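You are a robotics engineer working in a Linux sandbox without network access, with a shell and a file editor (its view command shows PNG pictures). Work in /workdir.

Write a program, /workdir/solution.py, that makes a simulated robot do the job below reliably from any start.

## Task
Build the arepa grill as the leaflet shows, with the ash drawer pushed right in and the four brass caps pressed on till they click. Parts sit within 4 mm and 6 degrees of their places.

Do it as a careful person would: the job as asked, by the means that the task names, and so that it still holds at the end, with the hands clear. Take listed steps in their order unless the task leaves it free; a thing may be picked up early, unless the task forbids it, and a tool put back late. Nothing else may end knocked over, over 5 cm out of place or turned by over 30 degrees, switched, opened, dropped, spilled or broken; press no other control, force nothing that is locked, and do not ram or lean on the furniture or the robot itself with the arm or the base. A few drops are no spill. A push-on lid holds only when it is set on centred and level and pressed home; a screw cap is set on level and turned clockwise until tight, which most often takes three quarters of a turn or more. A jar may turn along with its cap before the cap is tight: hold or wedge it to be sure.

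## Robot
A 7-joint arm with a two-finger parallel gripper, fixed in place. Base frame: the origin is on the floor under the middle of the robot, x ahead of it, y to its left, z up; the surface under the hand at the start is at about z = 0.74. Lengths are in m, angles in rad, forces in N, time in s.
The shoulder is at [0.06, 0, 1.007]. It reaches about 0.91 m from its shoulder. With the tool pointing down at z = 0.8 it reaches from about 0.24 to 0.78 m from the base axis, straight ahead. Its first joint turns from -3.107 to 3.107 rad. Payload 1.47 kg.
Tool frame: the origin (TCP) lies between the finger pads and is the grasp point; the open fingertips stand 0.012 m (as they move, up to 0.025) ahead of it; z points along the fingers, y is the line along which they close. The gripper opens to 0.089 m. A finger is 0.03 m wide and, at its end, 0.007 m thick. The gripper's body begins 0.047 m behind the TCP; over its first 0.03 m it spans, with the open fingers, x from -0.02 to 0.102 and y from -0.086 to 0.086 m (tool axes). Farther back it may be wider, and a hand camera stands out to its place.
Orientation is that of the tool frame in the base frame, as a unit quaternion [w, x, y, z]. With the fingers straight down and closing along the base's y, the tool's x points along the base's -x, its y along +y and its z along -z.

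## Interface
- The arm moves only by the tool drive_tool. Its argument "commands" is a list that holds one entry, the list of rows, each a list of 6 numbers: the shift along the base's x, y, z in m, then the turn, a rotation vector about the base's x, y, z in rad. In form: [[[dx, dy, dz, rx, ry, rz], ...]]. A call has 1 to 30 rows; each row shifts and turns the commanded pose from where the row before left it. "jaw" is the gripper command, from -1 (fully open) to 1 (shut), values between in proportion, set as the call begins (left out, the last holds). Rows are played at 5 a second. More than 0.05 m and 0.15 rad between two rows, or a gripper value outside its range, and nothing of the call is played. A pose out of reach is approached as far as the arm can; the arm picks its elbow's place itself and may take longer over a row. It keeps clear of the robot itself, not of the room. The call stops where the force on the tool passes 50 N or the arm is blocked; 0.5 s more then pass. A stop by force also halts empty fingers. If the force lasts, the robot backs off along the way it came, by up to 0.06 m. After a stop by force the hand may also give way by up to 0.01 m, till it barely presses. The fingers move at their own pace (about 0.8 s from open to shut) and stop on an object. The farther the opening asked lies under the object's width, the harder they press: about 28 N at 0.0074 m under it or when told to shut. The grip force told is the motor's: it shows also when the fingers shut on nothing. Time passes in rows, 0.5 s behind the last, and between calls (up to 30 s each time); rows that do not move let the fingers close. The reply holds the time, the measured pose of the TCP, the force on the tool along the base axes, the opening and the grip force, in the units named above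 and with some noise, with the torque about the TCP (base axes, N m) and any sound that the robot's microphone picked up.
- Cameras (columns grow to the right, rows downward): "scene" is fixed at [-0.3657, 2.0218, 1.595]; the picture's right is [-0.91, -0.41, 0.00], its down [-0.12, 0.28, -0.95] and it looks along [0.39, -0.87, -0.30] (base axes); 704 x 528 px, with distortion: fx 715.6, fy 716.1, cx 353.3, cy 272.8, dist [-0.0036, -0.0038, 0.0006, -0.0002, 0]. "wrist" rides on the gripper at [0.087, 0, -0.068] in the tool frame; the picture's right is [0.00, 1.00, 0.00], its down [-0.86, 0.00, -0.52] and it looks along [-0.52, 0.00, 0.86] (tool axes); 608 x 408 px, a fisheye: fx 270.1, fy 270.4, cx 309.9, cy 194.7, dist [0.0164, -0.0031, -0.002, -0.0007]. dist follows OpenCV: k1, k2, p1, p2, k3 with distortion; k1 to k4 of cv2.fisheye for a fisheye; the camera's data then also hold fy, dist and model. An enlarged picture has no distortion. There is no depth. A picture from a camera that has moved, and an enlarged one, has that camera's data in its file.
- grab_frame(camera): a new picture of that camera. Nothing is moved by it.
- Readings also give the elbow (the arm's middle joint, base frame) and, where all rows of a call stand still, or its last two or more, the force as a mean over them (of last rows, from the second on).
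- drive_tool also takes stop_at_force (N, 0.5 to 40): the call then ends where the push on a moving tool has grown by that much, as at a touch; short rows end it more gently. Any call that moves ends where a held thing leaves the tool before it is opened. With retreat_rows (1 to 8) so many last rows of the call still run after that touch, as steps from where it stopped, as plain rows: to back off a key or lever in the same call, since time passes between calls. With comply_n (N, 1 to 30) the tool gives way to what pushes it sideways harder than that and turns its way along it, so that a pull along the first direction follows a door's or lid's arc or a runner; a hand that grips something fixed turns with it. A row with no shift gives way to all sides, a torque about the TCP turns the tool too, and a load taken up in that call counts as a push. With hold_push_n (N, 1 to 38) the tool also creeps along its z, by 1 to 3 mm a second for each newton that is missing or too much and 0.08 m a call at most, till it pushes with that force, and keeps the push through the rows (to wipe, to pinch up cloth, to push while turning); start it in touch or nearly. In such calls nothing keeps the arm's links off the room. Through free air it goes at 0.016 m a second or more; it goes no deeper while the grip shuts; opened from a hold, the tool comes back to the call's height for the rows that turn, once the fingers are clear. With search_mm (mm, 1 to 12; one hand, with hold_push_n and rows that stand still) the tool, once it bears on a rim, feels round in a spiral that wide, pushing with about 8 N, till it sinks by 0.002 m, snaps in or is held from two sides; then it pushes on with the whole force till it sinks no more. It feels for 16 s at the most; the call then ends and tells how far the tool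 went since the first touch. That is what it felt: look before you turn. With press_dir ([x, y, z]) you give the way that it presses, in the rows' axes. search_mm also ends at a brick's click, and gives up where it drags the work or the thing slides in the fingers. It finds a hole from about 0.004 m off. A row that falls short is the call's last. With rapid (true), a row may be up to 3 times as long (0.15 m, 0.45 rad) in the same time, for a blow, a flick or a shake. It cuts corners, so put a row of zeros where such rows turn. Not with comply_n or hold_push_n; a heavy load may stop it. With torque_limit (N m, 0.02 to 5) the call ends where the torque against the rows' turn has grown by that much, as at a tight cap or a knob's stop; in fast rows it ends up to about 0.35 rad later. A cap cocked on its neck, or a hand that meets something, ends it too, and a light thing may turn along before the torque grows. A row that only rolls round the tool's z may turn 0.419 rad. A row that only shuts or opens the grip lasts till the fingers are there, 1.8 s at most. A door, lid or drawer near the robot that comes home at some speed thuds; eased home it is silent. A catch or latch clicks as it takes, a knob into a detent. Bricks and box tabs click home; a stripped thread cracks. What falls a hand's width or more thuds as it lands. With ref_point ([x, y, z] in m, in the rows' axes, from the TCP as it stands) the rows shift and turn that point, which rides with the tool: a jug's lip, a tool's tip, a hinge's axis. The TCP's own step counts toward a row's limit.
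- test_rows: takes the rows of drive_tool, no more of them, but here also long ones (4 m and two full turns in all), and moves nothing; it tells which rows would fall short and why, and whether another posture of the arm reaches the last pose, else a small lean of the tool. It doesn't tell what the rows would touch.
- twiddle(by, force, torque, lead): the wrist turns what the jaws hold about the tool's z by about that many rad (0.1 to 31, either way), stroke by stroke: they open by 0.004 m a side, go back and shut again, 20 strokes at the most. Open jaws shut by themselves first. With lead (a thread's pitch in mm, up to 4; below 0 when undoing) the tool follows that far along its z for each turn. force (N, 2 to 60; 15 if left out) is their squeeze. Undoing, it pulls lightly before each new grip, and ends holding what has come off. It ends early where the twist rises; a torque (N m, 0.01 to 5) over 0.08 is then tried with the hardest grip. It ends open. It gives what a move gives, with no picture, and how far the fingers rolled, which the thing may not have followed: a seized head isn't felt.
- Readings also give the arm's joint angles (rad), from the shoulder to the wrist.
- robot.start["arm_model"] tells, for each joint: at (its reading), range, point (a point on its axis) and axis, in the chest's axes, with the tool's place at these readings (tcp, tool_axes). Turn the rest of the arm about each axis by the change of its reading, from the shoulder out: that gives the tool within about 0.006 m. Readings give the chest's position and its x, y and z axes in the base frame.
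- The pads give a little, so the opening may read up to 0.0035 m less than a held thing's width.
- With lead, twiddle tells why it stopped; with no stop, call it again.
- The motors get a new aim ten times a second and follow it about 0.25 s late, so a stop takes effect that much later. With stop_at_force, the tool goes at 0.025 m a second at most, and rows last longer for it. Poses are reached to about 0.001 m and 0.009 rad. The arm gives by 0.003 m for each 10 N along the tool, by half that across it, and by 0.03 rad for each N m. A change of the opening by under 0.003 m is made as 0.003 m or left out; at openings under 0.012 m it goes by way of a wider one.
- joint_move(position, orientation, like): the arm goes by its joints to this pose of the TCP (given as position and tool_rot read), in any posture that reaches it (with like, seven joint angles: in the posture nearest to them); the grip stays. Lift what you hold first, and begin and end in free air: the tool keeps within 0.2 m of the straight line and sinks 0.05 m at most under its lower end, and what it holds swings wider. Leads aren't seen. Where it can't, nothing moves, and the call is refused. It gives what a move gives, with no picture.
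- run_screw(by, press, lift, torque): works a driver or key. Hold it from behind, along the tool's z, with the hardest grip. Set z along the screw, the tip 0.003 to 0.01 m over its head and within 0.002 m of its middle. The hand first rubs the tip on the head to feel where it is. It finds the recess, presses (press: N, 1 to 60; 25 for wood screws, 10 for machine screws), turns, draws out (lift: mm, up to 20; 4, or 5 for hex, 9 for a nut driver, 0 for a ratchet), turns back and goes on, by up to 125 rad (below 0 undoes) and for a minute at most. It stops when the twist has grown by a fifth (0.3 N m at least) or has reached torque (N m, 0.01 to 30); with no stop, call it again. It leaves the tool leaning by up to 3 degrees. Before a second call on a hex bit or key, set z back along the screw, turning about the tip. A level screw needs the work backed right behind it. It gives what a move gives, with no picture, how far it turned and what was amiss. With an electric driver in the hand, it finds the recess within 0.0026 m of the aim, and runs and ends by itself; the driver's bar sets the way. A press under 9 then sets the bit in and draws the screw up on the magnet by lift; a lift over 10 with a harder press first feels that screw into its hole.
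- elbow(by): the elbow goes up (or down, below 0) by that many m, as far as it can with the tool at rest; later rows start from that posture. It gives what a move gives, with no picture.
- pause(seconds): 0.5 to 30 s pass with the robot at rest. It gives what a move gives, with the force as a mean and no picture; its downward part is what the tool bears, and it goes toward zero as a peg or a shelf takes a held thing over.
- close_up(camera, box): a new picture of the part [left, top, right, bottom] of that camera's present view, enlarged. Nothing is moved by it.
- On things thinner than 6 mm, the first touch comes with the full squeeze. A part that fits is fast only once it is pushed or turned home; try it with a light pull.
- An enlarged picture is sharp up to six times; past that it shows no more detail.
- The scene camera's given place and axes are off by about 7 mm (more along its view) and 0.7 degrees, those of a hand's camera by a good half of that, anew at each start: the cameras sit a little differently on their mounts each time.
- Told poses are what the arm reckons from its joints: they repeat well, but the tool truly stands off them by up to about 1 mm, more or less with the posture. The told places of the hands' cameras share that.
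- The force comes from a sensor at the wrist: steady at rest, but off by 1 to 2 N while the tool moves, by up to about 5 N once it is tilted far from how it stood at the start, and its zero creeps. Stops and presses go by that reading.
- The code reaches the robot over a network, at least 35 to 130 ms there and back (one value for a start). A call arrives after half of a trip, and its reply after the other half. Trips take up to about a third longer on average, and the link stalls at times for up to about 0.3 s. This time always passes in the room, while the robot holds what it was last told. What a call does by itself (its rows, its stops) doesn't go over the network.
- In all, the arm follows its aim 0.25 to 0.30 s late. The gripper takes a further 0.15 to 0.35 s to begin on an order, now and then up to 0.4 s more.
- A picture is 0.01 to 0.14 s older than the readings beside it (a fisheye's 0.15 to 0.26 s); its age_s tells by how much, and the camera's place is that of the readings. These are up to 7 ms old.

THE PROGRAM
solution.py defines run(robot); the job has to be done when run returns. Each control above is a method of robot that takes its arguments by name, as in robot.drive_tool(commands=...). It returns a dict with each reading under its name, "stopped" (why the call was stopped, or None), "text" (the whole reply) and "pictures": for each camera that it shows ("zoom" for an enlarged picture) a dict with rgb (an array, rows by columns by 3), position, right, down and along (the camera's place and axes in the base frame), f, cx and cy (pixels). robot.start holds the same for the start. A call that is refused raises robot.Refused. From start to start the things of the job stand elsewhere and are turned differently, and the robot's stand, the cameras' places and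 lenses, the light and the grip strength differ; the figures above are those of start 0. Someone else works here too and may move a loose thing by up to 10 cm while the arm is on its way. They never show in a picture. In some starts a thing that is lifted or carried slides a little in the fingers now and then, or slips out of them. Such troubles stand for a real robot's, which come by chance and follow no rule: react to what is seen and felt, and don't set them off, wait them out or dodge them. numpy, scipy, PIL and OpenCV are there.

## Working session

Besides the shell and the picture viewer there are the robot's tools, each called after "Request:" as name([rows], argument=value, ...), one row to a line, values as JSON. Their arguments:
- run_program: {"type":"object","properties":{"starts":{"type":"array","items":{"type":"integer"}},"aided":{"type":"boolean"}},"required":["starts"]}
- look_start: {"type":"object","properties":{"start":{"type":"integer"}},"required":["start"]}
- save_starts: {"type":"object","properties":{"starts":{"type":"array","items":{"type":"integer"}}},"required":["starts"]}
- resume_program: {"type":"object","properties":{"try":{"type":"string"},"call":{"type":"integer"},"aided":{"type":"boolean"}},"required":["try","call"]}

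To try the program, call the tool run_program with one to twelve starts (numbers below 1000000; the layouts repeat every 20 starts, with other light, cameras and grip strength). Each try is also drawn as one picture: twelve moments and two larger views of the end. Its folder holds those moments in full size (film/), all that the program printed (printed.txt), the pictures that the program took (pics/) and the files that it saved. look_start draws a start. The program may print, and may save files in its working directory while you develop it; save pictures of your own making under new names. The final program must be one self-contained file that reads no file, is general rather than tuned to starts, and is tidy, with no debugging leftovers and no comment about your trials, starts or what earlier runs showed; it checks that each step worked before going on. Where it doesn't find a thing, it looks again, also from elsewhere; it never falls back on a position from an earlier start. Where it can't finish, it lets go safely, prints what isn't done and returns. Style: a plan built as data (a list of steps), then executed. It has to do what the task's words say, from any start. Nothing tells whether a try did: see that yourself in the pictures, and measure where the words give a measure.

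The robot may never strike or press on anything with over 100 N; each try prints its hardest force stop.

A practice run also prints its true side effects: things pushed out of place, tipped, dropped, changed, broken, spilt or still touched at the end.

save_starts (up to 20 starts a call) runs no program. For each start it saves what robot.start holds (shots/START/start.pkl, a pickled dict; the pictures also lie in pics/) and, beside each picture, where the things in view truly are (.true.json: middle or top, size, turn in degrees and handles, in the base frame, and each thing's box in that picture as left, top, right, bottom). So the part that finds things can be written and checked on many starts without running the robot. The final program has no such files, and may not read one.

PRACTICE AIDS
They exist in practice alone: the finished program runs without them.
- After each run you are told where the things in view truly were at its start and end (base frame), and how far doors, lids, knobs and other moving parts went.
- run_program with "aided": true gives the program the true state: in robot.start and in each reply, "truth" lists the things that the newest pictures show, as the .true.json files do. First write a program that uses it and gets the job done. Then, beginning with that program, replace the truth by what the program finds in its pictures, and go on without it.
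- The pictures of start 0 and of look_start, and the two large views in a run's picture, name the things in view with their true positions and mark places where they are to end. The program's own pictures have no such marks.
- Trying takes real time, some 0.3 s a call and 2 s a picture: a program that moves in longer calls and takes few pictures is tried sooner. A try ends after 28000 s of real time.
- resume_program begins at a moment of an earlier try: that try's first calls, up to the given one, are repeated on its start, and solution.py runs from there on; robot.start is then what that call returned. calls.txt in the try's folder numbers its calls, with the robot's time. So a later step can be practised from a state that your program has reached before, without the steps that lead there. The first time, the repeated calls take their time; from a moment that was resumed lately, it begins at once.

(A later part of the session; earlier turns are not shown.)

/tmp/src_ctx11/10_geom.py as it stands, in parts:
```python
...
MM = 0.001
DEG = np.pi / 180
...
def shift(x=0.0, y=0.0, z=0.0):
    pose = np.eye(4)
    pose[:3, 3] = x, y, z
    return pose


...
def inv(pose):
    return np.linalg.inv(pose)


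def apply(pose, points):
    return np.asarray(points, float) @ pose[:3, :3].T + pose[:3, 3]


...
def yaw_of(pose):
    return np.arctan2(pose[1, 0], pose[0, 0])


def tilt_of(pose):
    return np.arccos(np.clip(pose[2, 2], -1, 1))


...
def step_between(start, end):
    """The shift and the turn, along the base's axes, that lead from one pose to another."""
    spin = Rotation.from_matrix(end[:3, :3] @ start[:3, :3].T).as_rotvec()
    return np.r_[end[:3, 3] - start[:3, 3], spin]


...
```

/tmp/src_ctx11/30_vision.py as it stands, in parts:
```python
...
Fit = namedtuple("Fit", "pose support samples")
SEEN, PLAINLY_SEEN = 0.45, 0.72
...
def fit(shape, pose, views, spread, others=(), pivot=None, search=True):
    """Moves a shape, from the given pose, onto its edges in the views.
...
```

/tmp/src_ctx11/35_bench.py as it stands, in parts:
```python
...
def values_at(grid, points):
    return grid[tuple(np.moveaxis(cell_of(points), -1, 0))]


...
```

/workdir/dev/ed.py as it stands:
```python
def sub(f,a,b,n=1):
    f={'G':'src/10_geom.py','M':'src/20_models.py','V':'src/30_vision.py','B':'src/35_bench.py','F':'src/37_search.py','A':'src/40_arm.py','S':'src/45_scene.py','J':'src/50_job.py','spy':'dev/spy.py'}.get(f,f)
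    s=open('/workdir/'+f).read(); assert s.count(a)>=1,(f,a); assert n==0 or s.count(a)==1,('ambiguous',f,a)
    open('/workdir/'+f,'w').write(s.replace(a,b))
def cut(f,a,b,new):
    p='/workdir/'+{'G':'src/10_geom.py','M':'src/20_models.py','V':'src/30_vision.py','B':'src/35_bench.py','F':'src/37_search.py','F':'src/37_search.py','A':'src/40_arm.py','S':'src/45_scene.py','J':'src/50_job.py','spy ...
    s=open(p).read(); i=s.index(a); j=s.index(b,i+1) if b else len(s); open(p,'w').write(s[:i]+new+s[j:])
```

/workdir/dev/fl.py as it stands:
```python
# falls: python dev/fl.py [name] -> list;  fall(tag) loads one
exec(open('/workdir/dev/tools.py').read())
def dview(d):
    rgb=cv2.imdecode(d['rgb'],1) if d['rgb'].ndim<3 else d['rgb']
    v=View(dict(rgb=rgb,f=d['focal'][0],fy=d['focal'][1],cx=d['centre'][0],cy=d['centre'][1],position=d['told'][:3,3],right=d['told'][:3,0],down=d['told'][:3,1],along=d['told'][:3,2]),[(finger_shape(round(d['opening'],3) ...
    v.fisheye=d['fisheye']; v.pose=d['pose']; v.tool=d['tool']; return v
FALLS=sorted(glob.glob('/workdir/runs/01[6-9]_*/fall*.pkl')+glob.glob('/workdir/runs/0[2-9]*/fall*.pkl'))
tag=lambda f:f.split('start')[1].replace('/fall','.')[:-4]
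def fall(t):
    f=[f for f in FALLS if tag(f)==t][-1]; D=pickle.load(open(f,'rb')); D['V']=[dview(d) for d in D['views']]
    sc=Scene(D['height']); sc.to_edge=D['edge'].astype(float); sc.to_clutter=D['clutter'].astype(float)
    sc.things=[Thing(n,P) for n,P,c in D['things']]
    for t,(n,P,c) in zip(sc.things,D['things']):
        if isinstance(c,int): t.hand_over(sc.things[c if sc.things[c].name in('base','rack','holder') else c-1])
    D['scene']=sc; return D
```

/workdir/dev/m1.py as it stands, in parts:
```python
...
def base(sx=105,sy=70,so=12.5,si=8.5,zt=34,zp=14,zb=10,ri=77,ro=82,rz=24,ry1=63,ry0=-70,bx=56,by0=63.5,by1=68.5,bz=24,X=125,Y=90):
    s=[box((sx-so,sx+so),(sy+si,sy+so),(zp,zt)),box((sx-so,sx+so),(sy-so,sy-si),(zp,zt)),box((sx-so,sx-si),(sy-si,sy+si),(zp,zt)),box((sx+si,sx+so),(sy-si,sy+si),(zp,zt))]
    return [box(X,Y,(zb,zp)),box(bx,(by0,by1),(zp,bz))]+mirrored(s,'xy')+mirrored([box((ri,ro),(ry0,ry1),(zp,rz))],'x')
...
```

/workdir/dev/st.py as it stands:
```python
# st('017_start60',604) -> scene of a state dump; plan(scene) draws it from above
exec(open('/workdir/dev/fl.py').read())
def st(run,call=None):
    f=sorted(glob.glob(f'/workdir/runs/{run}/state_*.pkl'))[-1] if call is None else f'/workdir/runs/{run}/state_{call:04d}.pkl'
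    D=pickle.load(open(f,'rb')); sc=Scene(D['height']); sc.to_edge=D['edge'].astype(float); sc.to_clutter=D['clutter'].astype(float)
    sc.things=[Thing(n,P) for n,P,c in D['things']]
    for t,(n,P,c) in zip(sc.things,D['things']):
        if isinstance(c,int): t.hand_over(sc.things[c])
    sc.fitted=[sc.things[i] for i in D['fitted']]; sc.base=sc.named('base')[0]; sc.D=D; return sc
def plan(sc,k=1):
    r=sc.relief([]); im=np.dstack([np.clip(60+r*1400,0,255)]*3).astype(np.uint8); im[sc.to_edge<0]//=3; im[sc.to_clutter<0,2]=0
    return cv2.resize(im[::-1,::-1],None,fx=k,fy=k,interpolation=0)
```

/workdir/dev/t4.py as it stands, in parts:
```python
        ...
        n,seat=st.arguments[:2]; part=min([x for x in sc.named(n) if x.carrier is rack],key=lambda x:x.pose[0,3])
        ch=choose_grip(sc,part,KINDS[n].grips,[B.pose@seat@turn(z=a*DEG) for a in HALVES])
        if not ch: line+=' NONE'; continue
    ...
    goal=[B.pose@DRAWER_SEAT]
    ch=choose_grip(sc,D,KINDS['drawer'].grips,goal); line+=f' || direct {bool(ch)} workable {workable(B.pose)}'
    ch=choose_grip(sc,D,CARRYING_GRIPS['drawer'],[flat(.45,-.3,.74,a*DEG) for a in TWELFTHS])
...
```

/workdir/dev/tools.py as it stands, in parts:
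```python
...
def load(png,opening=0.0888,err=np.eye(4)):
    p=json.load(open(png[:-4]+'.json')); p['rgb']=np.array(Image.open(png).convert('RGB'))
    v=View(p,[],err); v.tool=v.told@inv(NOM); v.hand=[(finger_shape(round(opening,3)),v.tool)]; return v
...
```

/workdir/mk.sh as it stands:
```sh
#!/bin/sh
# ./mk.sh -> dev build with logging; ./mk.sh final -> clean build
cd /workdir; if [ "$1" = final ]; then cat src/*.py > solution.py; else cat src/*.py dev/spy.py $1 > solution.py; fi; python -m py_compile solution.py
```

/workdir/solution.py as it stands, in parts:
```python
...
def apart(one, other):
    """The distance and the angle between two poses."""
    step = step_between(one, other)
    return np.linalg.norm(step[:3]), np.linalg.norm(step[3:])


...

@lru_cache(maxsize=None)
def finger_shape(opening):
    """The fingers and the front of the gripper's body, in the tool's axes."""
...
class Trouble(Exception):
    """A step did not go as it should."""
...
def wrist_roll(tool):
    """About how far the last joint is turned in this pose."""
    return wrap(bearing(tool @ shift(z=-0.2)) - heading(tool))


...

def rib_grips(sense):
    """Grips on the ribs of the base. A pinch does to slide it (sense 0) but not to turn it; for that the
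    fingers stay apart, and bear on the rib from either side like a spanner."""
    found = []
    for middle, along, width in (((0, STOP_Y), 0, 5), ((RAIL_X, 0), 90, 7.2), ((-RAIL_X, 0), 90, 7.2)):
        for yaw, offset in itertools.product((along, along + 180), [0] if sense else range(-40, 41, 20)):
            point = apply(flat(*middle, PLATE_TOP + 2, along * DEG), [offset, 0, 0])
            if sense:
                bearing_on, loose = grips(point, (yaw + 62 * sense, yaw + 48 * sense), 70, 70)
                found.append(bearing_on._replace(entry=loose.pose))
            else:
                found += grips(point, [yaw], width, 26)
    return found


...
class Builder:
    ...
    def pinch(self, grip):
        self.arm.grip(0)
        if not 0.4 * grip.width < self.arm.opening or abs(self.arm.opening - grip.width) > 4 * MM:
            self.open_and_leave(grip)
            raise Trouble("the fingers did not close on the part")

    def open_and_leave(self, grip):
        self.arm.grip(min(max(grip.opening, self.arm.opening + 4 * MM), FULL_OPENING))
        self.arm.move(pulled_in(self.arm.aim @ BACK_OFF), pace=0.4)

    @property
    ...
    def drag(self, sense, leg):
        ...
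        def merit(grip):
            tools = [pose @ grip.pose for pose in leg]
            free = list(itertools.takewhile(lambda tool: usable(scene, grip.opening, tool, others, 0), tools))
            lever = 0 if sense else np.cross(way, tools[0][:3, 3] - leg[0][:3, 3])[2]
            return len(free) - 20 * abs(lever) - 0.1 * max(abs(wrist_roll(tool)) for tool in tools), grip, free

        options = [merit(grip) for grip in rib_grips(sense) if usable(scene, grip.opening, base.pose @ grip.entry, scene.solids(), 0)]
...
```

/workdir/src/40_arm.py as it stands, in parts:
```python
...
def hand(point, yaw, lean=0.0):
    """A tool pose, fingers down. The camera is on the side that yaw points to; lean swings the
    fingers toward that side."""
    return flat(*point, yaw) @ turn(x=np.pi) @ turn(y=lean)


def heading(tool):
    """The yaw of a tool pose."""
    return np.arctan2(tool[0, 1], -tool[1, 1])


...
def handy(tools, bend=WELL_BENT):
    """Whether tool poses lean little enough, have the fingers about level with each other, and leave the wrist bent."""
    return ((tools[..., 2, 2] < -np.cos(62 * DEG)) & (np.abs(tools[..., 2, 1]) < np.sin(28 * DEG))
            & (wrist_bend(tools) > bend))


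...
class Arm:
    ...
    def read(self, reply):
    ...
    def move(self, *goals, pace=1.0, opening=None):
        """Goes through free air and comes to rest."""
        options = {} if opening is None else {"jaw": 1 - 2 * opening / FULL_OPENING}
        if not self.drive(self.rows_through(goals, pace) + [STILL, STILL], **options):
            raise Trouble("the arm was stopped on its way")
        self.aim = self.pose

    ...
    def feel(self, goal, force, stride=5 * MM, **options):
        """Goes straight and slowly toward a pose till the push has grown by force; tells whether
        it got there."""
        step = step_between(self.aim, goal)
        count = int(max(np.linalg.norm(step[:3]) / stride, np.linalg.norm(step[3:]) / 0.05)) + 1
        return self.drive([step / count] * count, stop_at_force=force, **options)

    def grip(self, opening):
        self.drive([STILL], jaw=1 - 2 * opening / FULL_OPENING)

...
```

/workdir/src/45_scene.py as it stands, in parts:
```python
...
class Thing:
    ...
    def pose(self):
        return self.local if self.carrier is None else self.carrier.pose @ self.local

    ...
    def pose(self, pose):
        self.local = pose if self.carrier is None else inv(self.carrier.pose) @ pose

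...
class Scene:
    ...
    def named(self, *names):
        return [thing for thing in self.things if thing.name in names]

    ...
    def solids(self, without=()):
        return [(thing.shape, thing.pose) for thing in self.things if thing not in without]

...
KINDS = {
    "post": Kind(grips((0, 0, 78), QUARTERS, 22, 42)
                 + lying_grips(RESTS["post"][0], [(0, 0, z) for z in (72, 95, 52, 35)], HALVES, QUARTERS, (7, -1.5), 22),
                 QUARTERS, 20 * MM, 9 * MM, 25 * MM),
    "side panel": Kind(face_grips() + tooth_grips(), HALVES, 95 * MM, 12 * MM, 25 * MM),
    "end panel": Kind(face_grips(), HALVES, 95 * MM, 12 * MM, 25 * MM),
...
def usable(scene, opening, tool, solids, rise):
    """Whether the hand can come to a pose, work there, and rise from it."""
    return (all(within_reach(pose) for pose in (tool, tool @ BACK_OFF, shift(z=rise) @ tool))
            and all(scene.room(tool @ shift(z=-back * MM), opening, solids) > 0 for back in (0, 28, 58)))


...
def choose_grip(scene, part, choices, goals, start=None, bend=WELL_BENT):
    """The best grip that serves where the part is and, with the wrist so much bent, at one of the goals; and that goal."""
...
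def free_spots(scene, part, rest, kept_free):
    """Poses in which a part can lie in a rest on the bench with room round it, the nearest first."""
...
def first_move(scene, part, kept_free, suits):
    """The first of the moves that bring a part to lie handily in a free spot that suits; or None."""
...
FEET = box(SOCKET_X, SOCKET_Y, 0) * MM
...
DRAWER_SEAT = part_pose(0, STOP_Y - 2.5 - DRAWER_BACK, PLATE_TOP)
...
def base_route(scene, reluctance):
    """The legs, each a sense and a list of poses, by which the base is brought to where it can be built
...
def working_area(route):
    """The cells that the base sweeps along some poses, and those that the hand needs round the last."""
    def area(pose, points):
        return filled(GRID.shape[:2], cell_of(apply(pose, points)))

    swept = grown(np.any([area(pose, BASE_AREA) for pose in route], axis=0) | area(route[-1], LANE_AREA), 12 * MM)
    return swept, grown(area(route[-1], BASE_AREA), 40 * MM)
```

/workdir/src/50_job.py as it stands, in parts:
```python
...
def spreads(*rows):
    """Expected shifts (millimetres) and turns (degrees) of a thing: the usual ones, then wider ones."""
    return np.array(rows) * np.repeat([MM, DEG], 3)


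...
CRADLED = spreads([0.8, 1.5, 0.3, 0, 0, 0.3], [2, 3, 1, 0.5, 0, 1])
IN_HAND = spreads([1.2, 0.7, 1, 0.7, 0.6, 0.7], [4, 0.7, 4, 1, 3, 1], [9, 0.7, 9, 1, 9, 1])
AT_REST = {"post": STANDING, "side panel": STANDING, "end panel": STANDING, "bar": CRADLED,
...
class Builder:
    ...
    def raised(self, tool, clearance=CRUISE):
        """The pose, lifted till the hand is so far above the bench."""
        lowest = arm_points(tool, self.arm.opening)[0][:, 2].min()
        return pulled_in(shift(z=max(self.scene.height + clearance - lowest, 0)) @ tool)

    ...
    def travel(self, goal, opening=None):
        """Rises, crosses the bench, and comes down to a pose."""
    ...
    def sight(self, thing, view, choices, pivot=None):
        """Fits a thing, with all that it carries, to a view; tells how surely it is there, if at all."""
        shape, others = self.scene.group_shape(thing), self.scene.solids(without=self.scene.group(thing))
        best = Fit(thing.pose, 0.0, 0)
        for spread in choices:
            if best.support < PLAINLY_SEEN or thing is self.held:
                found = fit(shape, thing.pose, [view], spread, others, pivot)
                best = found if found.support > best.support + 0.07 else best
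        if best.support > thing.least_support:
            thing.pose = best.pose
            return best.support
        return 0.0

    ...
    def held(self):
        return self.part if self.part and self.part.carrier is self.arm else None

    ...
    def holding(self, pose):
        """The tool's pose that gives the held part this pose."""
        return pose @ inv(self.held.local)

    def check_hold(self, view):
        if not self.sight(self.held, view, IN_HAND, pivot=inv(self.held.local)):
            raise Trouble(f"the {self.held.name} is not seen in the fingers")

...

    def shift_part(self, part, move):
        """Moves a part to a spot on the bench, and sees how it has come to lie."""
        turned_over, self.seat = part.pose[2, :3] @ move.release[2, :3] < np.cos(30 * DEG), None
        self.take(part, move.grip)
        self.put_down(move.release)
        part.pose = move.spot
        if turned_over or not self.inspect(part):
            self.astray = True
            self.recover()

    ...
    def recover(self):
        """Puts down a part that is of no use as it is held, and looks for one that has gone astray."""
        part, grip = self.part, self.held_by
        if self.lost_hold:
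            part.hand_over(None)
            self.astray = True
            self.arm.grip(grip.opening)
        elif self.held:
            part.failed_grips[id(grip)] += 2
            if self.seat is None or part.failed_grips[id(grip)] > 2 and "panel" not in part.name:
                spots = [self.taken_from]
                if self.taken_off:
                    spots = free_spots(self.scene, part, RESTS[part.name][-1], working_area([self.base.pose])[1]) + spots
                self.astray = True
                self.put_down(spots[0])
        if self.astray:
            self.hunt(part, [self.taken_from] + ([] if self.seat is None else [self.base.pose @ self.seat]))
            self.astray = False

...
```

```bash
cd /workdir && cat > /tmp/e2.py <<'E'
exec(open('/workdir/dev/ed.py').read())
sub('J','''        best = Fit(thing.pose, 0.0, 0)
        for spread in choices:
            if best.support < PLAINLY_SEEN or thing is self.held:
                found = fit(shape, thing.pose, [view], spread, others, pivot)
                best = found if found.support > best.support + 0.07 else best
''','''        best, gain = Fit(thing.pose, 0.0, 0), 0.14 if thing is self.held else 0.07
        for spread in choices:
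            if best.support < PLAINLY_SEEN:
                found = fit(shape, thing.pose, [view], spread, others, pivot)
                best = found if found.support > best.support + gain else best
''')
sub('J','''IN_HAND = spreads([1.2, 0.7, 1, 0.7, 0.6, 0.7], [4, 0.7, 4, 1, 3, 1], [9, 0.7, 9, 1, 9, 1])''',
'''IN_HAND = spreads([1.2, 0.7, 1.5, 0.7, 0.6, 0.7], [1.2, 0.7, 9, 0.7, 0.6, 0.7], [4, 0.7, 4, 1, 3, 1], [9, 0.7, 9, 1, 9, 1])''')
sub('J','''        if not self.sight(self.held, view, IN_HAND, pivot=inv(self.held.local)):
''','''        plumb = inv(self.held.pose) @ hand(self.arm.pose[:3, 3], heading(self.arm.pose))
        if not self.sight(self.held, view, IN_HAND, pivot=plumb):
''')
sub('J','''    def shift_part(self, part, move):''','''    def square_up(self):
        """Presses the edge of a panel that is held by its faces on the bench, so that it turns level again."""
        arm, scene, part = self.arm, self.scene, self.held
        part.local, others = inv(self.held_by.pose), scene.solids(without=[part])
        for spot in free_spots(scene, part, np.eye(4), working_area([self.base.pose])[1]):
            if handy(self.holding(spot)) and usable(scene, arm.opening, self.holding(spot), others, 0.18):
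                arm.move(self.raised(arm.aim, 0.26), pace=0.5)
                self.travel(self.holding(shift(z=0.18) @ spot))
                arm.move(self.holding(shift(z=60 * MM) @ spot), pace=0.5)
                if not arm.feel(self.holding(shift(z=-15 * MM) @ spot), 15):
                    part.pose = shift(z=scene.height - part.pose[2, 3]) @ part.pose
                return arm.move(shift(z=0.18) @ arm.aim, pace=0.5)

    def shift_part(self, part, move):''')
sub('J','''            if self.seat is None or part.failed_grips[id(grip)] > 2 and "panel" not in part.name:
''','''            if "panel" in part.name and self.seat is not None:
                if grip.width < 4 * MM:
                    self.square_up()
            elif self.seat is None or part.failed_grips[id(grip)] > 2:
''')
sub('S','HALVES, 95 * MM, 12 * MM, 25 * MM)','HALVES, 95 * MM, 22 * MM, 25 * MM)',0)
E
python3 /tmp/e2.py; ./mk.sh; cat > /tmp/a3.py <<'E'
exec(open('/workdir/dev/st.py').read())
import time
for d in sorted(glob.glob('/workdir/runs/01[6-8]_start*')):
    fs=[f for f in sorted(glob.glob(d+'/state_*.pkl')) if pickle.load(open(f,'rb'))['step']==2]
    if not fs: continue
    sc=st(d.split('/')[-1],int(fs[0][-8:-4])); t=time.time()
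    legs=base_route(sc,.5); r=[sc.base.pose]+[p for _,l in legs for p in l]
    m=[values_at(sc.to_edge,apply(p,FEET)).min()*1e3 for p in r]
    print(d[-2:],int(d[-2:])%20,np.round(sc.base.pose[:2,3]*1e3),round(yaw_of(sc.base.pose)/DEG),'foot %.0f min %.0f'%(m[0],min(m)),[(a,(step_between(l[0],l[-1])[[0,1,5]]*[1e3,1e3,57.3]).round().astype(int).tolist()) for a,l in legs],'%.0fs'%(time.time()-t))
E
OMP_NUM_THREADS=1 python3 /tmp/a3.py
```

```text
40 0 [524.  42.] -161 foot 68 min 68 [(1, [60, -25, 95])] 2s
41 1 [616. -81.] 104 foot 142 min 62 [(-1, [-35, 5, -180])] 2s
42 2 [606. -87.] 92 foot 252 min 165 [(-1, [-30, 10, -165])] 1s
43 3 [566. -21.] -153 foot 102 min 85 [(1, [-25, -5, 90])] 1s
44 4 [575. -21.] -85 foot 213 min 190 [(1, [0, -10, 15])] 1s
46 6 [387.  28.] -88 foot 25 min 25 [(0, [35, -5, 0]), (1, [35, -10, 40])] 1s
47 7 [ 611. -113.] -137 foot 155 min 155 [(1, [-40, -10, 55])] 1s
50 10 [552. 104.] -24 foot 85 min 40 [(1, [-40, -45, -95])] 1s
53 13 [660. -35.] 167 foot 102 min 43 [(1, [-40, 0, 120]), (0, [-40, -10, 0])] 2s
54 14 [530. -59.] -89 foot 177 min 177 [(0, [30, 0, 0]), (1, [15, -15, 15])] 1s
56 16 [519.  28.] 5 foot 122 min 120 [(0, [15, -10, 0]), (-1, [10, -50, -70])] 2s
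58 18 [703. -39.] 106 foot 170 min 43 [(-1, [-45, 10, -175]), (0, [-75, 0, 0])] 2s
60 0 [522.  42.] -161 foot 65 min 65 [(1, [60, -25, 95])] 1s
61 1 [616. -81.] 103 foot 145 min 52 [(-1, [-40, 5, -175])] 2s
63 3 [566. -20.] -153 foot 105 min 88 [(1, [-25, -5, 90])] 2s
65 5 [518. -74.] 179 foot 122 min 122 [(1, [60, 0, 105])] 2s
66 6 [388.  29.] -88 foot 25 min 25 [(0, [30, -10, 0]), (1, [35, -10, 40])] 2s
69 9 [641.  13.] 14 foot 140 min 78 [(-1, [-60, 5, -125])] 2s
71 11 [609.  35.] 55 foot 157 min 130 [(-1, [-25, -15, -120])] 2s
73 13 [660. -36.] 167 foot 107 min 45 [(1, [-50, -5, 120]), (0, [-30, -5, 0])] 2s
74 14 [529. -60.] -89 foot 165 min 165 [(0, [30, 0, 0]), (1, [15, -15, 15])] 1s
75 15 [753. 127.] -167 foot 198 min 40 [(0, [-130, -25, 0]), (1, [-45, -30, 60])] 1s
78 18 [704. -39.] 105 foot 170 min 40 [(1, [-40, 10, 140]), (0, [-80, 5, 0])] 2s
79 19 [493.  22.] -71 foot 50 min 48 [(1, [5, 5, 5]), (0, [85, -5, 0])] 1s
80 0 [523.  42.] -161 foot 65 min 65 [(1, [60, -25, 95])] 1s
81 1 [616. -83.] 103 foot 142 min 50 [(-1, [-60, 10, -175])] 2s
82 2 [604. -87.] 92 foot 250 min 162 [(-1, [-30, 10, -165])] 2s
83 3 [506.  -3.] -152 foot 45 min 45 [(1, [55, -20, 85])] 2s
84 4 [574. -20.] -86 foot 215 min 165 [(1, [-20, -10, 20])] 1s
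85 5 [516. -73.] 178 foot 125 min 125 [(1, [65, 0, 105])] 2s
86 6 [386.  29.] -88 foot 25 min 25 [(0, [30, -5, 0]), (1, [40, -10, 40])] 2s
87 7 [ 611. -113.] -137 foot 157 min 155 [(1, [-40, -10, 55])] 2s
88 8 [489. -55.] -175 foot 97 min 97 [(0, [50, -30, 0]), (1, [30, -35, 95])] 2s
89 9 [641.  12.] 14 foot 137 min 75 [(-1, [-60, 10, -125])] 2s
90 10 [552. 105.] -24 foot 93 min 43 [(1, [-40, -40, -95])] 2s
91 11 [609.  35.] 55 foot 157 min 147 [(-1, [-25, -15, -165])] 2s
```

```bash
cd /workdir && sed -i 's/for a in HALVES\])$/for a in HALVES],bend=-15*DEG)/; s/.grips,goal); line/.grips,goal,bend=-15*DEG); line/' dev/t4.py && OMP_NUM_THREADS=1 python3 dev/t4.py | cut -c1-220; cat > /tmp/a4.py <<'E'
exec(open('/workdir/dev/st.py').read())
import time
for n in (80,81,82,84,85,87,88,89,90,91):
    fs=sorted(glob.glob(f'/workdir/runs/018_start{n}/state_*.pkl'))
    f=[f for f in fs if pickle.load(open(f,'rb'))['step']==12][0]
    sc=st(f'018_start{n}',int(f[-8:-4])); t=time.time()
    d=sc.named('drawer')[0]; G=KINDS['drawer'].grips; goals=[sc.base.pose@DRAWER_SEAT]; kf=working_area([sc.base.pose])[1]; line=f'{n}'
    for k in range(4):
        if choose_grip(sc,d,G,goals,bend=-15*DEG): line+=' direct'; break
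        m=first_move(sc,d,kf,lambda spot: choose_grip(sc,d,G,goals,spot,-15*DEG))
        if not m: line+=' NONE'; break
        d.pose=m.spot; line+=f' > {(m.spot[:2,3]*1e3).round()} {yaw_of(m.spot)/DEG:.0f} lean {180-tilt_of(m.release@m.grip.pose)/DEG:.0f}'
    print(line,'%.0fs'%(time.time()-t))
E
OMP_NUM_THREADS=1 python3 /tmp/a4.py
```

```text
0  | lean 0 x0 z87 w 3 | lean 25 x0 z92 w 3 | lean 0 x0 z87 w 3 | lean 0 x0 z87 w 3 || direct False workable False lean 35 cost 1.7 [-2. 78. 33.] 0.3
1  | lean 0 x0 z87 w 3 | lean 25 x0 z92 w 3 | lean 0 x0 z87 w 3 | lean 0 x0 z87 w 3 || direct False workable True lean 35 cost 2.5 [-74.  32.  33.] 0.1
2  | lean 0 x0 z87 w 3 | lean 0 x0 z87 w 3 | lean 0 x0 z87 w 3 | lean 0 x0 z87 w 3 || direct True workable True lean 18 cost 0.6 [  0. -81.  31.] 0.3
3  | lean 0 x0 z87 w 3 | lean 0 x0 z87 w 3 | lean 0 x0 z87 w 3 | lean 0 x0 z87 w 3 || direct False workable False lean 35 cost 2.5 [-74.  -4.  33.] 0.1
4  | lean 0 x0 z87 w 3 | lean 0 x0 z87 w 3 | lean 0 x0 z87 w 3 | lean 0 x0 z87 w 3 || direct False workable False lean 20 cost 1.2 [-74.  18.  33.] 0.2
5  | lean 0 x0 z87 w 3 | lean 0 x0 z87 w 3 | lean 0 x0 z87 w 3 | lean 0 x0 z87 w 3 || direct False workable True lean 35 cost 1.7 [ 2. 78. 33.] 0.1
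6  | lean 0 x0 z87 w 3 | lean 0 x0 z87 w 3 | lean 0 x0 z87 w 3 | lean 0 x0 z87 w 3 || direct False workable False lean 0 cost 0.5 [12. 78. 29.] 0.1
7  | lean 0 x0 z87 w 3 | lean 0 x0 z87 w 3 | lean 0 x0 z87 w 3 | lean 0 x0 z87 w 3 || direct False workable False lean 35 cost 1.7 [-74.  12.  33.] 0.1
8  | lean 0 x0 z87 w 3 | lean 0 x0 z87 w 3 | lean 0 x0 z87 w 3 | lean 0 x0 z87 w 3 || direct False workable False lean 48 cost 2.1 [-74.   8.  32.] 0.2
9  | lean 25 x0 z92 w 3 | lean 15 x0 z110 w 19 | lean 0 x0 z87 w 3 | lean 0 x0 z87 w 3 || direct False workable False lean 35 cost 1.7 [ 2. 78. 33.] 0.2
10  | lean 0 x0 z87 w 3 | lean 25 x0 z92 w 3 | lean 0 x0 z87 w 3 | lean 0 x0 z87 w 3 || direct False workable False lean 0 cost 0.5 [74.  2. 29.] 0.1
11  | lean 0 x0 z87 w 3 | lean 25 x0 z92 w 3 | lean 0 x0 z87 w 3 | lean 0 x0 z87 w 3 || direct False workable False lean 35 cost 1.7 [74. 16. 33.] 0.1
12  | lean 0 x0 z87 w 3 | lean 0 x0 z87 w 3 | lean 0 x0 z87 w 3 | lean 0 x0 z87 w 3 || direct False workable True lean 20 cost 2.0 [74. 26. 33.] 0.1
13  | lean 25 x0 z92 w 3 | lean 25 x0 z108 w 19 | lean 0 x0 z87 w 3 | lean 0 x0 z87 w 3 || direct False workable False lean 35 cost 2.5 [22. 78. 33.] 0.1
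14  | lean 0 x0 z87 w 3 | lean 0 x0 z87 w 3 | lean 0 x0 z87 w 3 | lean 0 x0 z87 w 3 || direct False workable True lean 35 cost 1.7 [-2. 78. 33.] 0.1
15  | lean 45 x0 z96 w 3 | lean 35 x0 z107 w 19 | lean 0 x0 z87 w 3 | lean 25 x0 z92 w 3 || direct False workable False lean 35 cost 3.3 [ 44. -44.  33.] 0.1
16  | lean 0 x0 z87 w 3 | lean 0 x0 z87 w 3 | lean 0 x0 z87 w 3 | lean 0 x0 z87 w 3 || direct False workable False lean 20 cost 1.2 [74. 10. 33.] 0.1
17  | lean 0 x0 z87 w 3 | lean 0 x0 z87 w 3 | lean 0 x0 z87 w 3 | lean 0 x0 z87 w 3 || direct True workable False lean 18 cost 0.6 [  0. -81.  31.] 0.1
18  | lean 25 x0 z92 w 3 | lean 25 x0 z108 w 19 | lean 0 x0 z87 w 3 | lean 0 x0 z87 w 3 || direct False workable False lean 35 cost 3.3 [-74. -22.  33.] 0.2
19  | lean 0 x0 z87 w 3 | lean 25 x0 z92 w 3 | lean 0 x0 z87 w 3 | lean 0 x0 z87 w 3 || direct False workable False lean 20 cost 1.2 [74. 10. 33.] 0.1
80 > [ 710. -410.] -73 lean 48 direct 5s
81 > [530. 470.] 50 lean 35 direct 5s
82 direct 0s
84 > [ 630. -450.] -93 lean 20 direct 4s
85 > [ 630. -530.] -172 lean 35 direct 4s
87 > [470. 410.] -91 lean 35 direct 4s
88 > [ 630. -470.] -87 lean 35 direct 4s
89 > [ 510. -570.] 179 lean 35 direct 4s
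90 > [ 690. -350.] -164 lean 0 direct 4s
91 > [ 670. -470.] 176 lean 35 direct 5s
```

```bash
cd /workdir && cat > /tmp/e3.py <<'E'
exec(open('/workdir/dev/ed.py').read())
sub('S','def rib_grips(sense):','@lru_cache(maxsize=None)\ndef rib_grips(sense):')
sub('J','''            return len(free) - 20 * abs(lever) - 0.1 * max(abs(wrist_roll(tool)) for tool in tools), grip, free
''','''            roll = max(abs(wrist_roll(tool)) for tool in tools)
            return len(free) - 20 * abs(lever) - 0.1 * roll - 10 * base.failed_grips[id(grip)], grip, free
''')
sub('J','''            self.open_and_leave(grip)

    def place_base(self):''','''            self.open_and_leave(grip)
        distance, angle = apart(base.pose, leg[0])
        if distance < 6 * MM and angle < 2 * DEG:
            base.failed_grips[id(grip)] += 1
            raise Trouble("the base did not follow")

    def place_base(self):''')
E
python3 /tmp/e3.py; ./mk.sh; python3 -c "import ast;ast.parse(open('/workdir/solution.py').read())"
```

```text
(no output)
```

Request:
run_program(starts=[92,93,94,95,96,97,98,99,100,101,103,106])

```text
start 92: the program ran to its end; ended at 875 s after 421 calls; force stops 0; side effects: none; picture: runs/019_start92/film.png
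truly, at the start (base frame, m): grill base middle [0.531, -0.077, 0.757], turned -135.0 degrees; grooved corner post middle [0.385, 0.29, 0.813], turned -90.0 degrees; grooved corner post middle [0.385, 0.236, 0.813], turned -90.0 degrees; grooved corner post middle [0.385, 0.182, 0.813], turned -90.0 degrees; grooved corner post middle [0.385, 0.128, 0.813], turned -90.0 degrees; notched side panel middle [0.639, 0.215, 0.797], turned -90.0 degrees; ledged end panel middle [0.534, 0.215, 0.797], turned -90.0 degrees; notched side panel middle [0.589, 0.215, 0.797], turned -90.0 degrees; ledged end panel middle [0.481, 0.215, 0.797], turned -90.0 degrees; ash drawer middle [0.674, -0.531, 0.749], turned 55.0 degrees; charcoal grate middle [0.565, -0.315, 0.762], turned 0.0 degrees; grill bar middle [0.349, -0.468, 0.765], turned 0.0 degrees; grill bar middle [0.377, -0.468, 0.765], turned 0.0 degrees; grill bar middle [0.403, -0.468, 0.765], turned 0.0 degrees; grill bar middle [0.431, -0.468, 0.765], turned 0.0 degrees; grill bar middle [0.459, -0.468, 0.765], turned 0.0 degrees
truly, at the end (base frame, m): grill base middle [0.578, -0.091, 0.757], turned -78.0 degrees; grooved corner post middle [0.53, -0.208, 0.816], turned -80.0 degrees; grooved corner post middle [0.489, -0.002, 0.815], turned -78.0 degrees; grooved corner post middle [0.668, -0.18, 0.815], turned -78.0 degrees; grooved corner post middle [0.626, 0.026, 0.815], turned -78.0 degrees; notched side panel middle [0.509, -0.104, 0.821], turned 101.0 degrees; ledged end panel middle [0.599, -0.194, 0.821], turned -169.0 degrees; notched side panel middle [0.647, -0.077, 0.821], turned 101.0 degrees; ledged end panel middle [0.558, 0.012, 0.821], turned -169.0 degrees; ash drawer middle [0.563,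 -0.095, 0.761], turned -78.0 degrees; charcoal grate middle [0.58, -0.091, 0.828], turned 101.0 degrees; grill bar middle [0.564, -0.017, 0.863], turned -78.0 degrees; grill bar middle [0.37, -0.457, 0.767], turned 167.0 degrees; grill bar middle [0.568, -0.047, 0.863], turned 101.0 degrees; grill bar middle [0.576, -0.076, 0.863], turned 101.0 degrees; grill bar middle [0.582, -0.105, 0.863], turned 101.0 degrees
                                                                                                                                                                                                                                                                                                                                                                                                                                                                                                                                                                                                                                                                                                                                                                                                                                                                                                                                                                                                                                                                                                                                                                                                                                                                                                                                                                                                                                                                                                                                                                                                                                                                                                                                                                                                                                                                                                                                                                                                                                                             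                                                                                                                                                                                                                                                                                                                                                                                                                                                                                                  END c421 t875 cpu141 real1429 rss450

start 93: the program ran to its end; ended at 1029 s after 545 calls; force stops 0; side effects: none; picture: runs/019_start93/film.png
truly, at the start (base frame, m): grill base middle [0.66, -0.035, 0.757], turned 167.0 degrees; grooved corner post middle [0.535, 0.34, 0.813], turned -90.0 degrees; grooved corner post middle [0.535, 0.286, 0.813], turned -90.0 degrees; grooved corner post middle [0.535, 0.232, 0.813], turned -90.0 degrees; grooved corner post middle [0.535, 0.178, 0.813], turned -90.0 degrees; notched side panel middle [0.789, 0.265, 0.797], turned -90.0 degrees; ledged end panel middle [0.684, 0.265, 0.797], turned -90.0 degrees; notched side panel middle [0.739, 0.265, 0.797], turned -90.0 degrees; ledged end panel middle [0.631, 0.265, 0.797], turned -90.0 degrees; ash drawer middle [0.777, -0.49, 0.749], turned 123.0 degrees; charcoal grate middle [0.727, -0.242, 0.762], turned -1.0 degrees; grill bar middle [0.499, -0.418, 0.765], turned 0.0 degrees; grill bar middle [0.527, -0.418, 0.765], turned 0.0 degrees; grill bar middle [0.553, -0.418, 0.765], turned 0.0 degrees; grill bar middle [0.581, -0.418, 0.765], turned 0.0 degrees; grill bar middle [0.609, -0.418, 0.765], turned 0.0 degrees
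truly, at the end (base frame, m): grill base middle [0.604, -0.033, 0.757], turned -111.0 degrees; grooved corner post middle [0.501, -0.106, 0.815], turned -111.0 degrees; grooved corner post middle [0.576, 0.09, 0.815], turned -111.0 degrees; grooved corner post middle [0.632, -0.156, 0.816], turned -111.0 degrees; grooved corner post middle [0.707, 0.04, 0.816], turned -111.0 degrees; notched side panel middle [0.538, -0.007, 0.821], turned -111.0 degrees; ledged end panel middle [0.567, -0.131, 0.821], turned 159.0 degrees; notched side panel middle [0.67, -0.058, 0.821], turned -111.0 degrees; ledged end panel middle [0.642, 0.065, 0.821], turned 159.0 degrees; ash drawer middle [0.588, -0.028, 0.761], turned -111.0 degrees; charcoal grate middle [0.605, -0.033, 0.828], turned 69.0 degrees; grill bar middle [0.631, 0.037, 0.863], turned 69.0 degrees; grill bar middle [0.62, 0.009, 0.863], turned 69.0 degrees; grill bar middle [0.61, -0.019, 0.863], turned 69.0 degrees; grill bar middle [0.599, -0.047, 0.863], turned 69.0 degrees; grill bar middle [0.588, -0.075, 0.863], turned 69.0 degrees
                                                                                                                                                                                                                                                                                                                                                                                                                                                                                                                                                                                                                                                                                                                                                                                                                                                                                                                                                                                                                                                                                                                                                                                                                                                                                                                                       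                                                                                                                                                                                                                                                                                                                                                                                                                                                                                                                                                                                                                                                                                                                                                                                                                                                                                                                                                                                                                                                                                                                                                                                                                        END c545 t1029 cpu70 real1609 rss459

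start 94: the program ran to its end; ended at 935 s after 496 calls; force stops 0; side effects: none; picture: runs/019_start94/film.png
truly, at the start (base frame, m): grill base middle [0.53, -0.059, 0.757], turned -89.0 degrees; grooved corner post middle [0.385, 0.29, 0.813], turned -90.0 degrees; grooved corner post middle [0.385, 0.236, 0.813], turned -90.0 degrees; grooved corner post middle [0.385, 0.182, 0.813], turned -90.0 degrees; grooved corner post middle [0.385, 0.128, 0.813], turned -90.0 degrees; notched side panel middle [0.639, 0.215, 0.797], turned -90.0 degrees; ledged end panel middle [0.534, 0.215, 0.797], turned -90.0 degrees; notched side panel middle [0.589, 0.215, 0.797], turned -90.0 degrees; ledged end panel middle [0.481, 0.215, 0.797], turned -90.0 degrees; ash drawer middle [0.757, -0.491, 0.749], turned -21.0 degrees; charcoal grate middle [0.571, -0.301, 0.762], turned 7.0 degrees; grill bar middle [0.349, -0.468, 0.765], turned 0.0 degrees; grill bar middle [0.377, -0.468, 0.765], turned 0.0 degrees; grill bar middle [0.403, -0.468, 0.765], turned 0.0 degrees; grill bar middle [0.431, -0.468, 0.765], turned 0.0 degrees; grill bar middle [0.459, -0.468, 0.765], turned 0.0 degrees
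truly, at the end (base frame, m): grill base middle [0.567, -0.066, 0.757], turned -77.0 degrees; grooved corner post middle [0.522, -0.184, 0.815], turned -77.0 degrees; grooved corner post middle [0.476, 0.021, 0.815], turned -77.0 degrees; grooved corner post middle [0.659, -0.153, 0.816], turned -77.0 degrees; grooved corner post middle [0.613, 0.051, 0.816], turned -77.0 degrees; notched side panel middle [0.499, -0.081, 0.821], turned 102.0 degrees; ledged end panel middle [0.591, -0.169, 0.821], turned -167.0 degrees; notched side panel middle [0.636, -0.051, 0.821], turned 103.0 degrees; ledged end panel middle [0.545, 0.037, 0.821], turned -167.0 degrees; ash drawer middle [0.552, -0.07, 0.761], turned -77.0 degrees; charcoal grate middle [0.569, -0.067, 0.828], turned 103.0 degrees; grill bar middle [0.552, 0.007, 0.863], turned 103.0 degrees; grill bar middle [0.559, -0.022, 0.863], turned 103.0 degrees; grill bar middle [0.565, -0.052, 0.863], turned 102.0 degrees; grill bar middle [0.572, -0.081, 0.863], turned 102.0 degrees; grill bar middle [0.579, -0.11, 0.863], turned 102.0 degrees
                                                                                                                                                                                                                                                                                                                                                                                                                                                                                                                                                                                                                                                                                                                                                                                                                                                                                                                                                                                                                                                                                                                                                                                                                                                                                                                                   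                                                                                                                                                                                                                                                                                                                                                                                                                                                                                                                                                                                                                                                                                                                                                                                                                                                                                                                                                                                                                                                                                                                                                                                                                             END c496 t935 cpu65 real1499 rss478

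start 95: the program ran to its end; ended at 971 s after 514 calls; force stops 0; side effects: none; picture: runs/019_start95/film.png
truly, at the start (base frame, m): grill base middle [0.688, 0.083, 0.757], turned -167.0 degrees; grooved corner post middle [0.535, 0.44, 0.813], turned -90.0 degrees; grooved corner post middle [0.535, 0.386, 0.813], turned -90.0 degrees; grooved corner post middle [0.535, 0.332, 0.813], turned -90.0 degrees; grooved corner post middle [0.535, 0.278, 0.813], turned -90.0 degrees; notched side panel middle [0.789, 0.365, 0.797], turned -90.0 degrees; ledged end panel middle [0.684, 0.365, 0.797], turned -90.0 degrees; notched side panel middle [0.739, 0.365, 0.797], turned -90.0 degrees; ledged end panel middle [0.631, 0.365, 0.797], turned -90.0 degrees; ash drawer middle [0.808, -0.439, 0.749], turned 167.0 degrees; charcoal grate middle [0.735, -0.137, 0.762], turned 14.0 degrees; grill bar middle [0.499, -0.318, 0.765], turned 0.0 degrees; grill bar middle [0.527, -0.318, 0.765], turned 0.0 degrees; grill bar middle [0.553, -0.318, 0.765], turned 0.0 degrees; grill bar middle [0.581, -0.318, 0.765], turned 0.0 degrees; grill bar middle [0.609, -0.318, 0.765], turned 0.0 degrees
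truly, at the end (base frame, m): grill base middle [0.592, 0.074, 0.757], turned -104.0 degrees; grooved corner post middle [0.499, -0.011, 0.815], turned -103.0 degrees; grooved corner post middle [0.549, 0.193, 0.815], turned -104.0 degrees; grooved corner post middle [0.636, -0.044, 0.816], turned -104.0 degrees; grooved corner post middle [0.685, 0.16, 0.816], turned -104.0 degrees; notched side panel middle [0.524, 0.091, 0.821], turned 76.0 degrees; ledged end panel middle [0.568, -0.028, 0.821], turned 166.0 degrees; notched side panel middle [0.661, 0.058, 0.821], turned -103.0 degrees; ledged end panel middle [0.618, 0.176, 0.821], turned 166.0 degrees; ash drawer middle [0.576, 0.078, 0.761], turned -104.0 degrees; charcoal grate middle [0.594, 0.074, 0.828], turned 76.0 degrees; grill bar middle [0.611, 0.147, 0.863], turned 76.0 degrees; grill bar middle [0.604, 0.118, 0.863], turned 76.0 degrees; grill bar middle [0.597, 0.089, 0.863], turned 76.0 degrees; grill bar middle [0.59, 0.06, 0.863], turned 77.0 degrees; grill bar middle [0.583, 0.031, 0.863], turned 76.0 degrees
                                                                                                                                                                                                                                                                                                                                                                                                                                                                                                                                                                                                                                                                                                                                                                                                                                                                                                                                                                                                                                                                                                                                                                                                                                                                                                                                               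                                                                                                                                                                                                                                                                                                                                                                                                                                                                                                                                                                                                                                                                                                                                                                                                                                                                                                                                                                                                                                                                                                                                                                                                                 END c514 t971 cpu68 real1555 rss458

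start 96: the program ran to its end; ended at 1275 s after 627 calls; force stops 0; side effects: none; picture: runs/019_start96/film.png
truly, at the start (base frame, m): grill base middle [0.519, 0.028, 0.757], turned 5.0 degrees; grooved corner post middle [0.385, 0.34, 0.813], turned -90.0 degrees; grooved corner post middle [0.385, 0.286, 0.813], turned -90.0 degrees; grooved corner post middle [0.385, 0.232, 0.813], turned -90.0 degrees; grooved corner post middle [0.385, 0.178, 0.813], turned -90.0 degrees; notched side panel middle [0.639, 0.265, 0.797], turned -90.0 degrees; ledged end panel middle [0.534, 0.265, 0.797], turned -90.0 degrees; notched side panel middle [0.589, 0.265, 0.797], turned -90.0 degrees; ledged end panel middle [0.481, 0.265, 0.797], turned -90.0 degrees; ash drawer middle [0.712, -0.455, 0.749], turned 82.0 degrees; charcoal grate middle [0.572, -0.181, 0.762], turned 22.0 degrees; grill bar middle [0.349, -0.418, 0.765], turned 0.0 degrees; grill bar middle [0.377, -0.418, 0.765], turned 0.0 degrees; grill bar middle [0.403, -0.418, 0.765], turned 0.0 degrees; grill bar middle [0.431, -0.418, 0.765], turned 0.0 degrees; grill bar middle [0.459, -0.418, 0.765], turned 0.0 degrees
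truly, at the end (base frame, m): grill base middle [0.459, -0.027, 0.757], turned -54.0 degrees; grooved corner post middle [0.463, -0.154, 0.815], turned 36.0 degrees; grooved corner post middle [0.341, 0.017, 0.815], turned -54.0 degrees; grooved corner post middle [0.577, -0.072, 0.816], turned -54.0 degrees; grooved corner post middle [0.454, 0.099, 0.815], turned -55.0 degrees; notched side panel middle [0.402, -0.069, 0.821], turned 126.0 degrees; ledged end panel middle [0.521, -0.112, 0.821], turned -144.0 degrees; notched side panel middle [0.516, 0.013, 0.821], turned 126.0 degrees; ledged end panel middle [0.398, 0.058, 0.821], turned -144.0 degrees; ash drawer middle [0.446, -0.037, 0.761], turned -54.0 degrees; charcoal grate middle [0.46, -0.027, 0.828], turned 126.0 degrees; grill bar middle [0.416, 0.033, 0.863], turned 126.0 degrees; grill bar middle [0.433, 0.009, 0.863], turned 126.0 degrees; grill bar middle [0.45, -0.016, 0.863], turned 126.0 degrees; grill bar middle [0.468, -0.039, 0.863], turned 126.0 degrees; grill bar middle [0.486, -0.064, 0.863], turned 126.0 degrees
                                                                                                                                                                                                                                                                                                                                                                                                                                                                                                                                                                                                                                                                                                                                                                                                                                                                                                                                                                                                                                                                                                                                                                                                                                                                                                                                      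                                                                                                                                                                                                                                                                                                                                                                                                                                                                                                                                                                                                                                                                                                                                                                                                                                                                                                                                                                                                                                                                                                                                                                                                                        END c627 t1275 cpu182 real1868 rss490

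start 97: the program ran to its end; ended at 971 s after 507 calls; force stops 0; side effects: none; picture: runs/019_start97/film.png
truly, at the start (base frame, m): grill base middle [0.591, 0.014, 0.757], turned -19.0 degrees; grooved corner post middle [0.435, 0.34, 0.813], turned -90.0 degrees; grooved corner post middle [0.435, 0.286, 0.813], turned -90.0 degrees; grooved corner post middle [0.435, 0.232, 0.813], turned -90.0 degrees; grooved corner post middle [0.435, 0.178, 0.813], turned -90.0 degrees; notched side panel middle [0.689, 0.265, 0.797], turned -90.0 degrees; ledged end panel middle [0.584, 0.265, 0.797], turned -90.0 degrees; notched side panel middle [0.639, 0.265, 0.797], turned -90.0 degrees; ledged end panel middle [0.531, 0.265, 0.797], turned -90.0 degrees; ash drawer middle [0.69, -0.388, 0.749], turned -80.0 degrees; charcoal grate middle [0.635, -0.193, 0.762], turned 1.0 degrees; grill bar middle [0.399, -0.418, 0.765], turned 0.0 degrees; grill bar middle [0.427, -0.418, 0.765], turned 0.0 degrees; grill bar middle [0.453, -0.418, 0.765], turned 0.0 degrees; grill bar middle [0.481, -0.418, 0.765], turned 0.0 degrees; grill bar middle [0.509, -0.418, 0.765], turned 0.0 degrees
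truly, at the end (base frame, m): grill base middle [0.553, -0.021, 0.757], turned -52.0 degrees; grooved corner post middle [0.561, -0.147, 0.815], turned -142.0 degrees; grooved corner post middle [0.433, 0.02, 0.815], turned -53.0 degrees; grooved corner post middle [0.673, -0.061, 0.816], turned -53.0 degrees; grooved corner post middle [0.545, 0.106, 0.816], turned -52.0 degrees; notched side panel middle [0.498, -0.064, 0.821], turned 127.0 degrees; ledged end panel middle [0.617, -0.103, 0.821], turned -142.0 degrees; notched side panel middle [0.609, 0.023, 0.821], turned 127.0 degrees; ledged end panel middle [0.49, 0.063, 0.821], turned -142.0 degrees; ash drawer middle [0.54, -0.03, 0.761], turned -52.0 degrees; charcoal grate middle [0.554, -0.02, 0.828], turned 128.0 degrees; grill bar middle [0.508, 0.039, 0.863], turned 128.0 degrees; grill bar middle [0.526, 0.015, 0.863], turned 128.0 degrees; grill bar middle [0.545, -0.009, 0.863], turned 128.0 degrees; grill bar middle [0.563, -0.032, 0.863], turned 128.0 degrees; grill bar middle [0.581, -0.056, 0.863], turned 128.0 degrees
                                                                                                                                                                                                                                                                                                                                                                                                                                                                                                                                                                                                                                                                                                                                                                                                                                                                                                                                                                                                                                                                                                                                                                                                                                                                                                                                       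                                                                                                                                                                                                                                                                                                                                                                                                                                                                                                                                                                                                                                                                                                                                                                                                                                                                                                                                                                                                                                                                                                                                                                                                                         END c507 t971 cpu58 real1482 rss464

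start 98: the program ran to its end; ended at 1186 s after 612 calls; force stops 1, the hardest at 51 N; side effects: none; picture: runs/019_start98/film.png
truly, at the start (base frame, m): grill base middle [0.704, -0.039, 0.757], turned 106.0 degrees; grooved corner post middle [0.535, 0.34, 0.813], turned -90.0 degrees; grooved corner post middle [0.535, 0.286, 0.813], turned -90.0 degrees; grooved corner post middle [0.535, 0.232, 0.813], turned -90.0 degrees; grooved corner post middle [0.535, 0.178, 0.813], turned -90.0 degrees; notched side panel middle [0.789, 0.265, 0.797], turned -90.0 degrees; ledged end panel middle [0.684, 0.265, 0.797], turned -90.0 degrees; notched side panel middle [0.739, 0.265, 0.797], turned -90.0 degrees; ledged end panel middle [0.631, 0.265, 0.797], turned -90.0 degrees; ash drawer middle [0.808, -0.428, 0.749], turned -97.0 degrees; charcoal grate middle [0.699, -0.258, 0.762], turned -1.0 degrees; grill bar middle [0.499, -0.418, 0.765], turned 0.0 degrees; grill bar middle [0.527, -0.418, 0.765], turned 0.0 degrees; grill bar middle [0.553, -0.418, 0.765], turned 0.0 degrees; grill bar middle [0.581, -0.418, 0.765], turned 0.0 degrees; grill bar middle [0.609, -0.418, 0.765], turned 0.0 degrees
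truly, at the end (base frame, m): grill base middle [0.589, -0.028, 0.757], turned -72.0 degrees; grooved corner post middle [0.556, -0.15, 0.815], turned -72.0 degrees; grooved corner post middle [0.49, 0.049, 0.815], turned -71.0 degrees; grooved corner post middle [0.689, -0.106, 0.816], turned -72.0 degrees; grooved corner post middle [0.623, 0.094, 0.815], turned -72.0 degrees; notched side panel middle [0.523, -0.05, 0.821], turned -72.0 degrees; ledged end panel middle [0.623, -0.128, 0.821], turned -161.0 degrees; notched side panel middle [0.656, -0.006, 0.821], turned 108.0 degrees; ledged end panel middle [0.557, 0.072, 0.821], turned -162.0 degrees; ash drawer middle [0.574, -0.034, 0.761], turned -72.0 degrees; charcoal grate middle [0.591, -0.028, 0.828], turned 109.0 degrees; grill bar middle [0.567, 0.044, 0.863], turned 108.0 degrees; grill bar middle [0.575, 0.015, 0.863], turned 108.0 degrees; grill bar middle [0.586, -0.013, 0.863], turned 108.0 degrees; grill bar middle [0.595, -0.042, 0.863], turned 108.0 degrees; grill bar middle [0.604, -0.07, 0.863], turned 108.0 degrees
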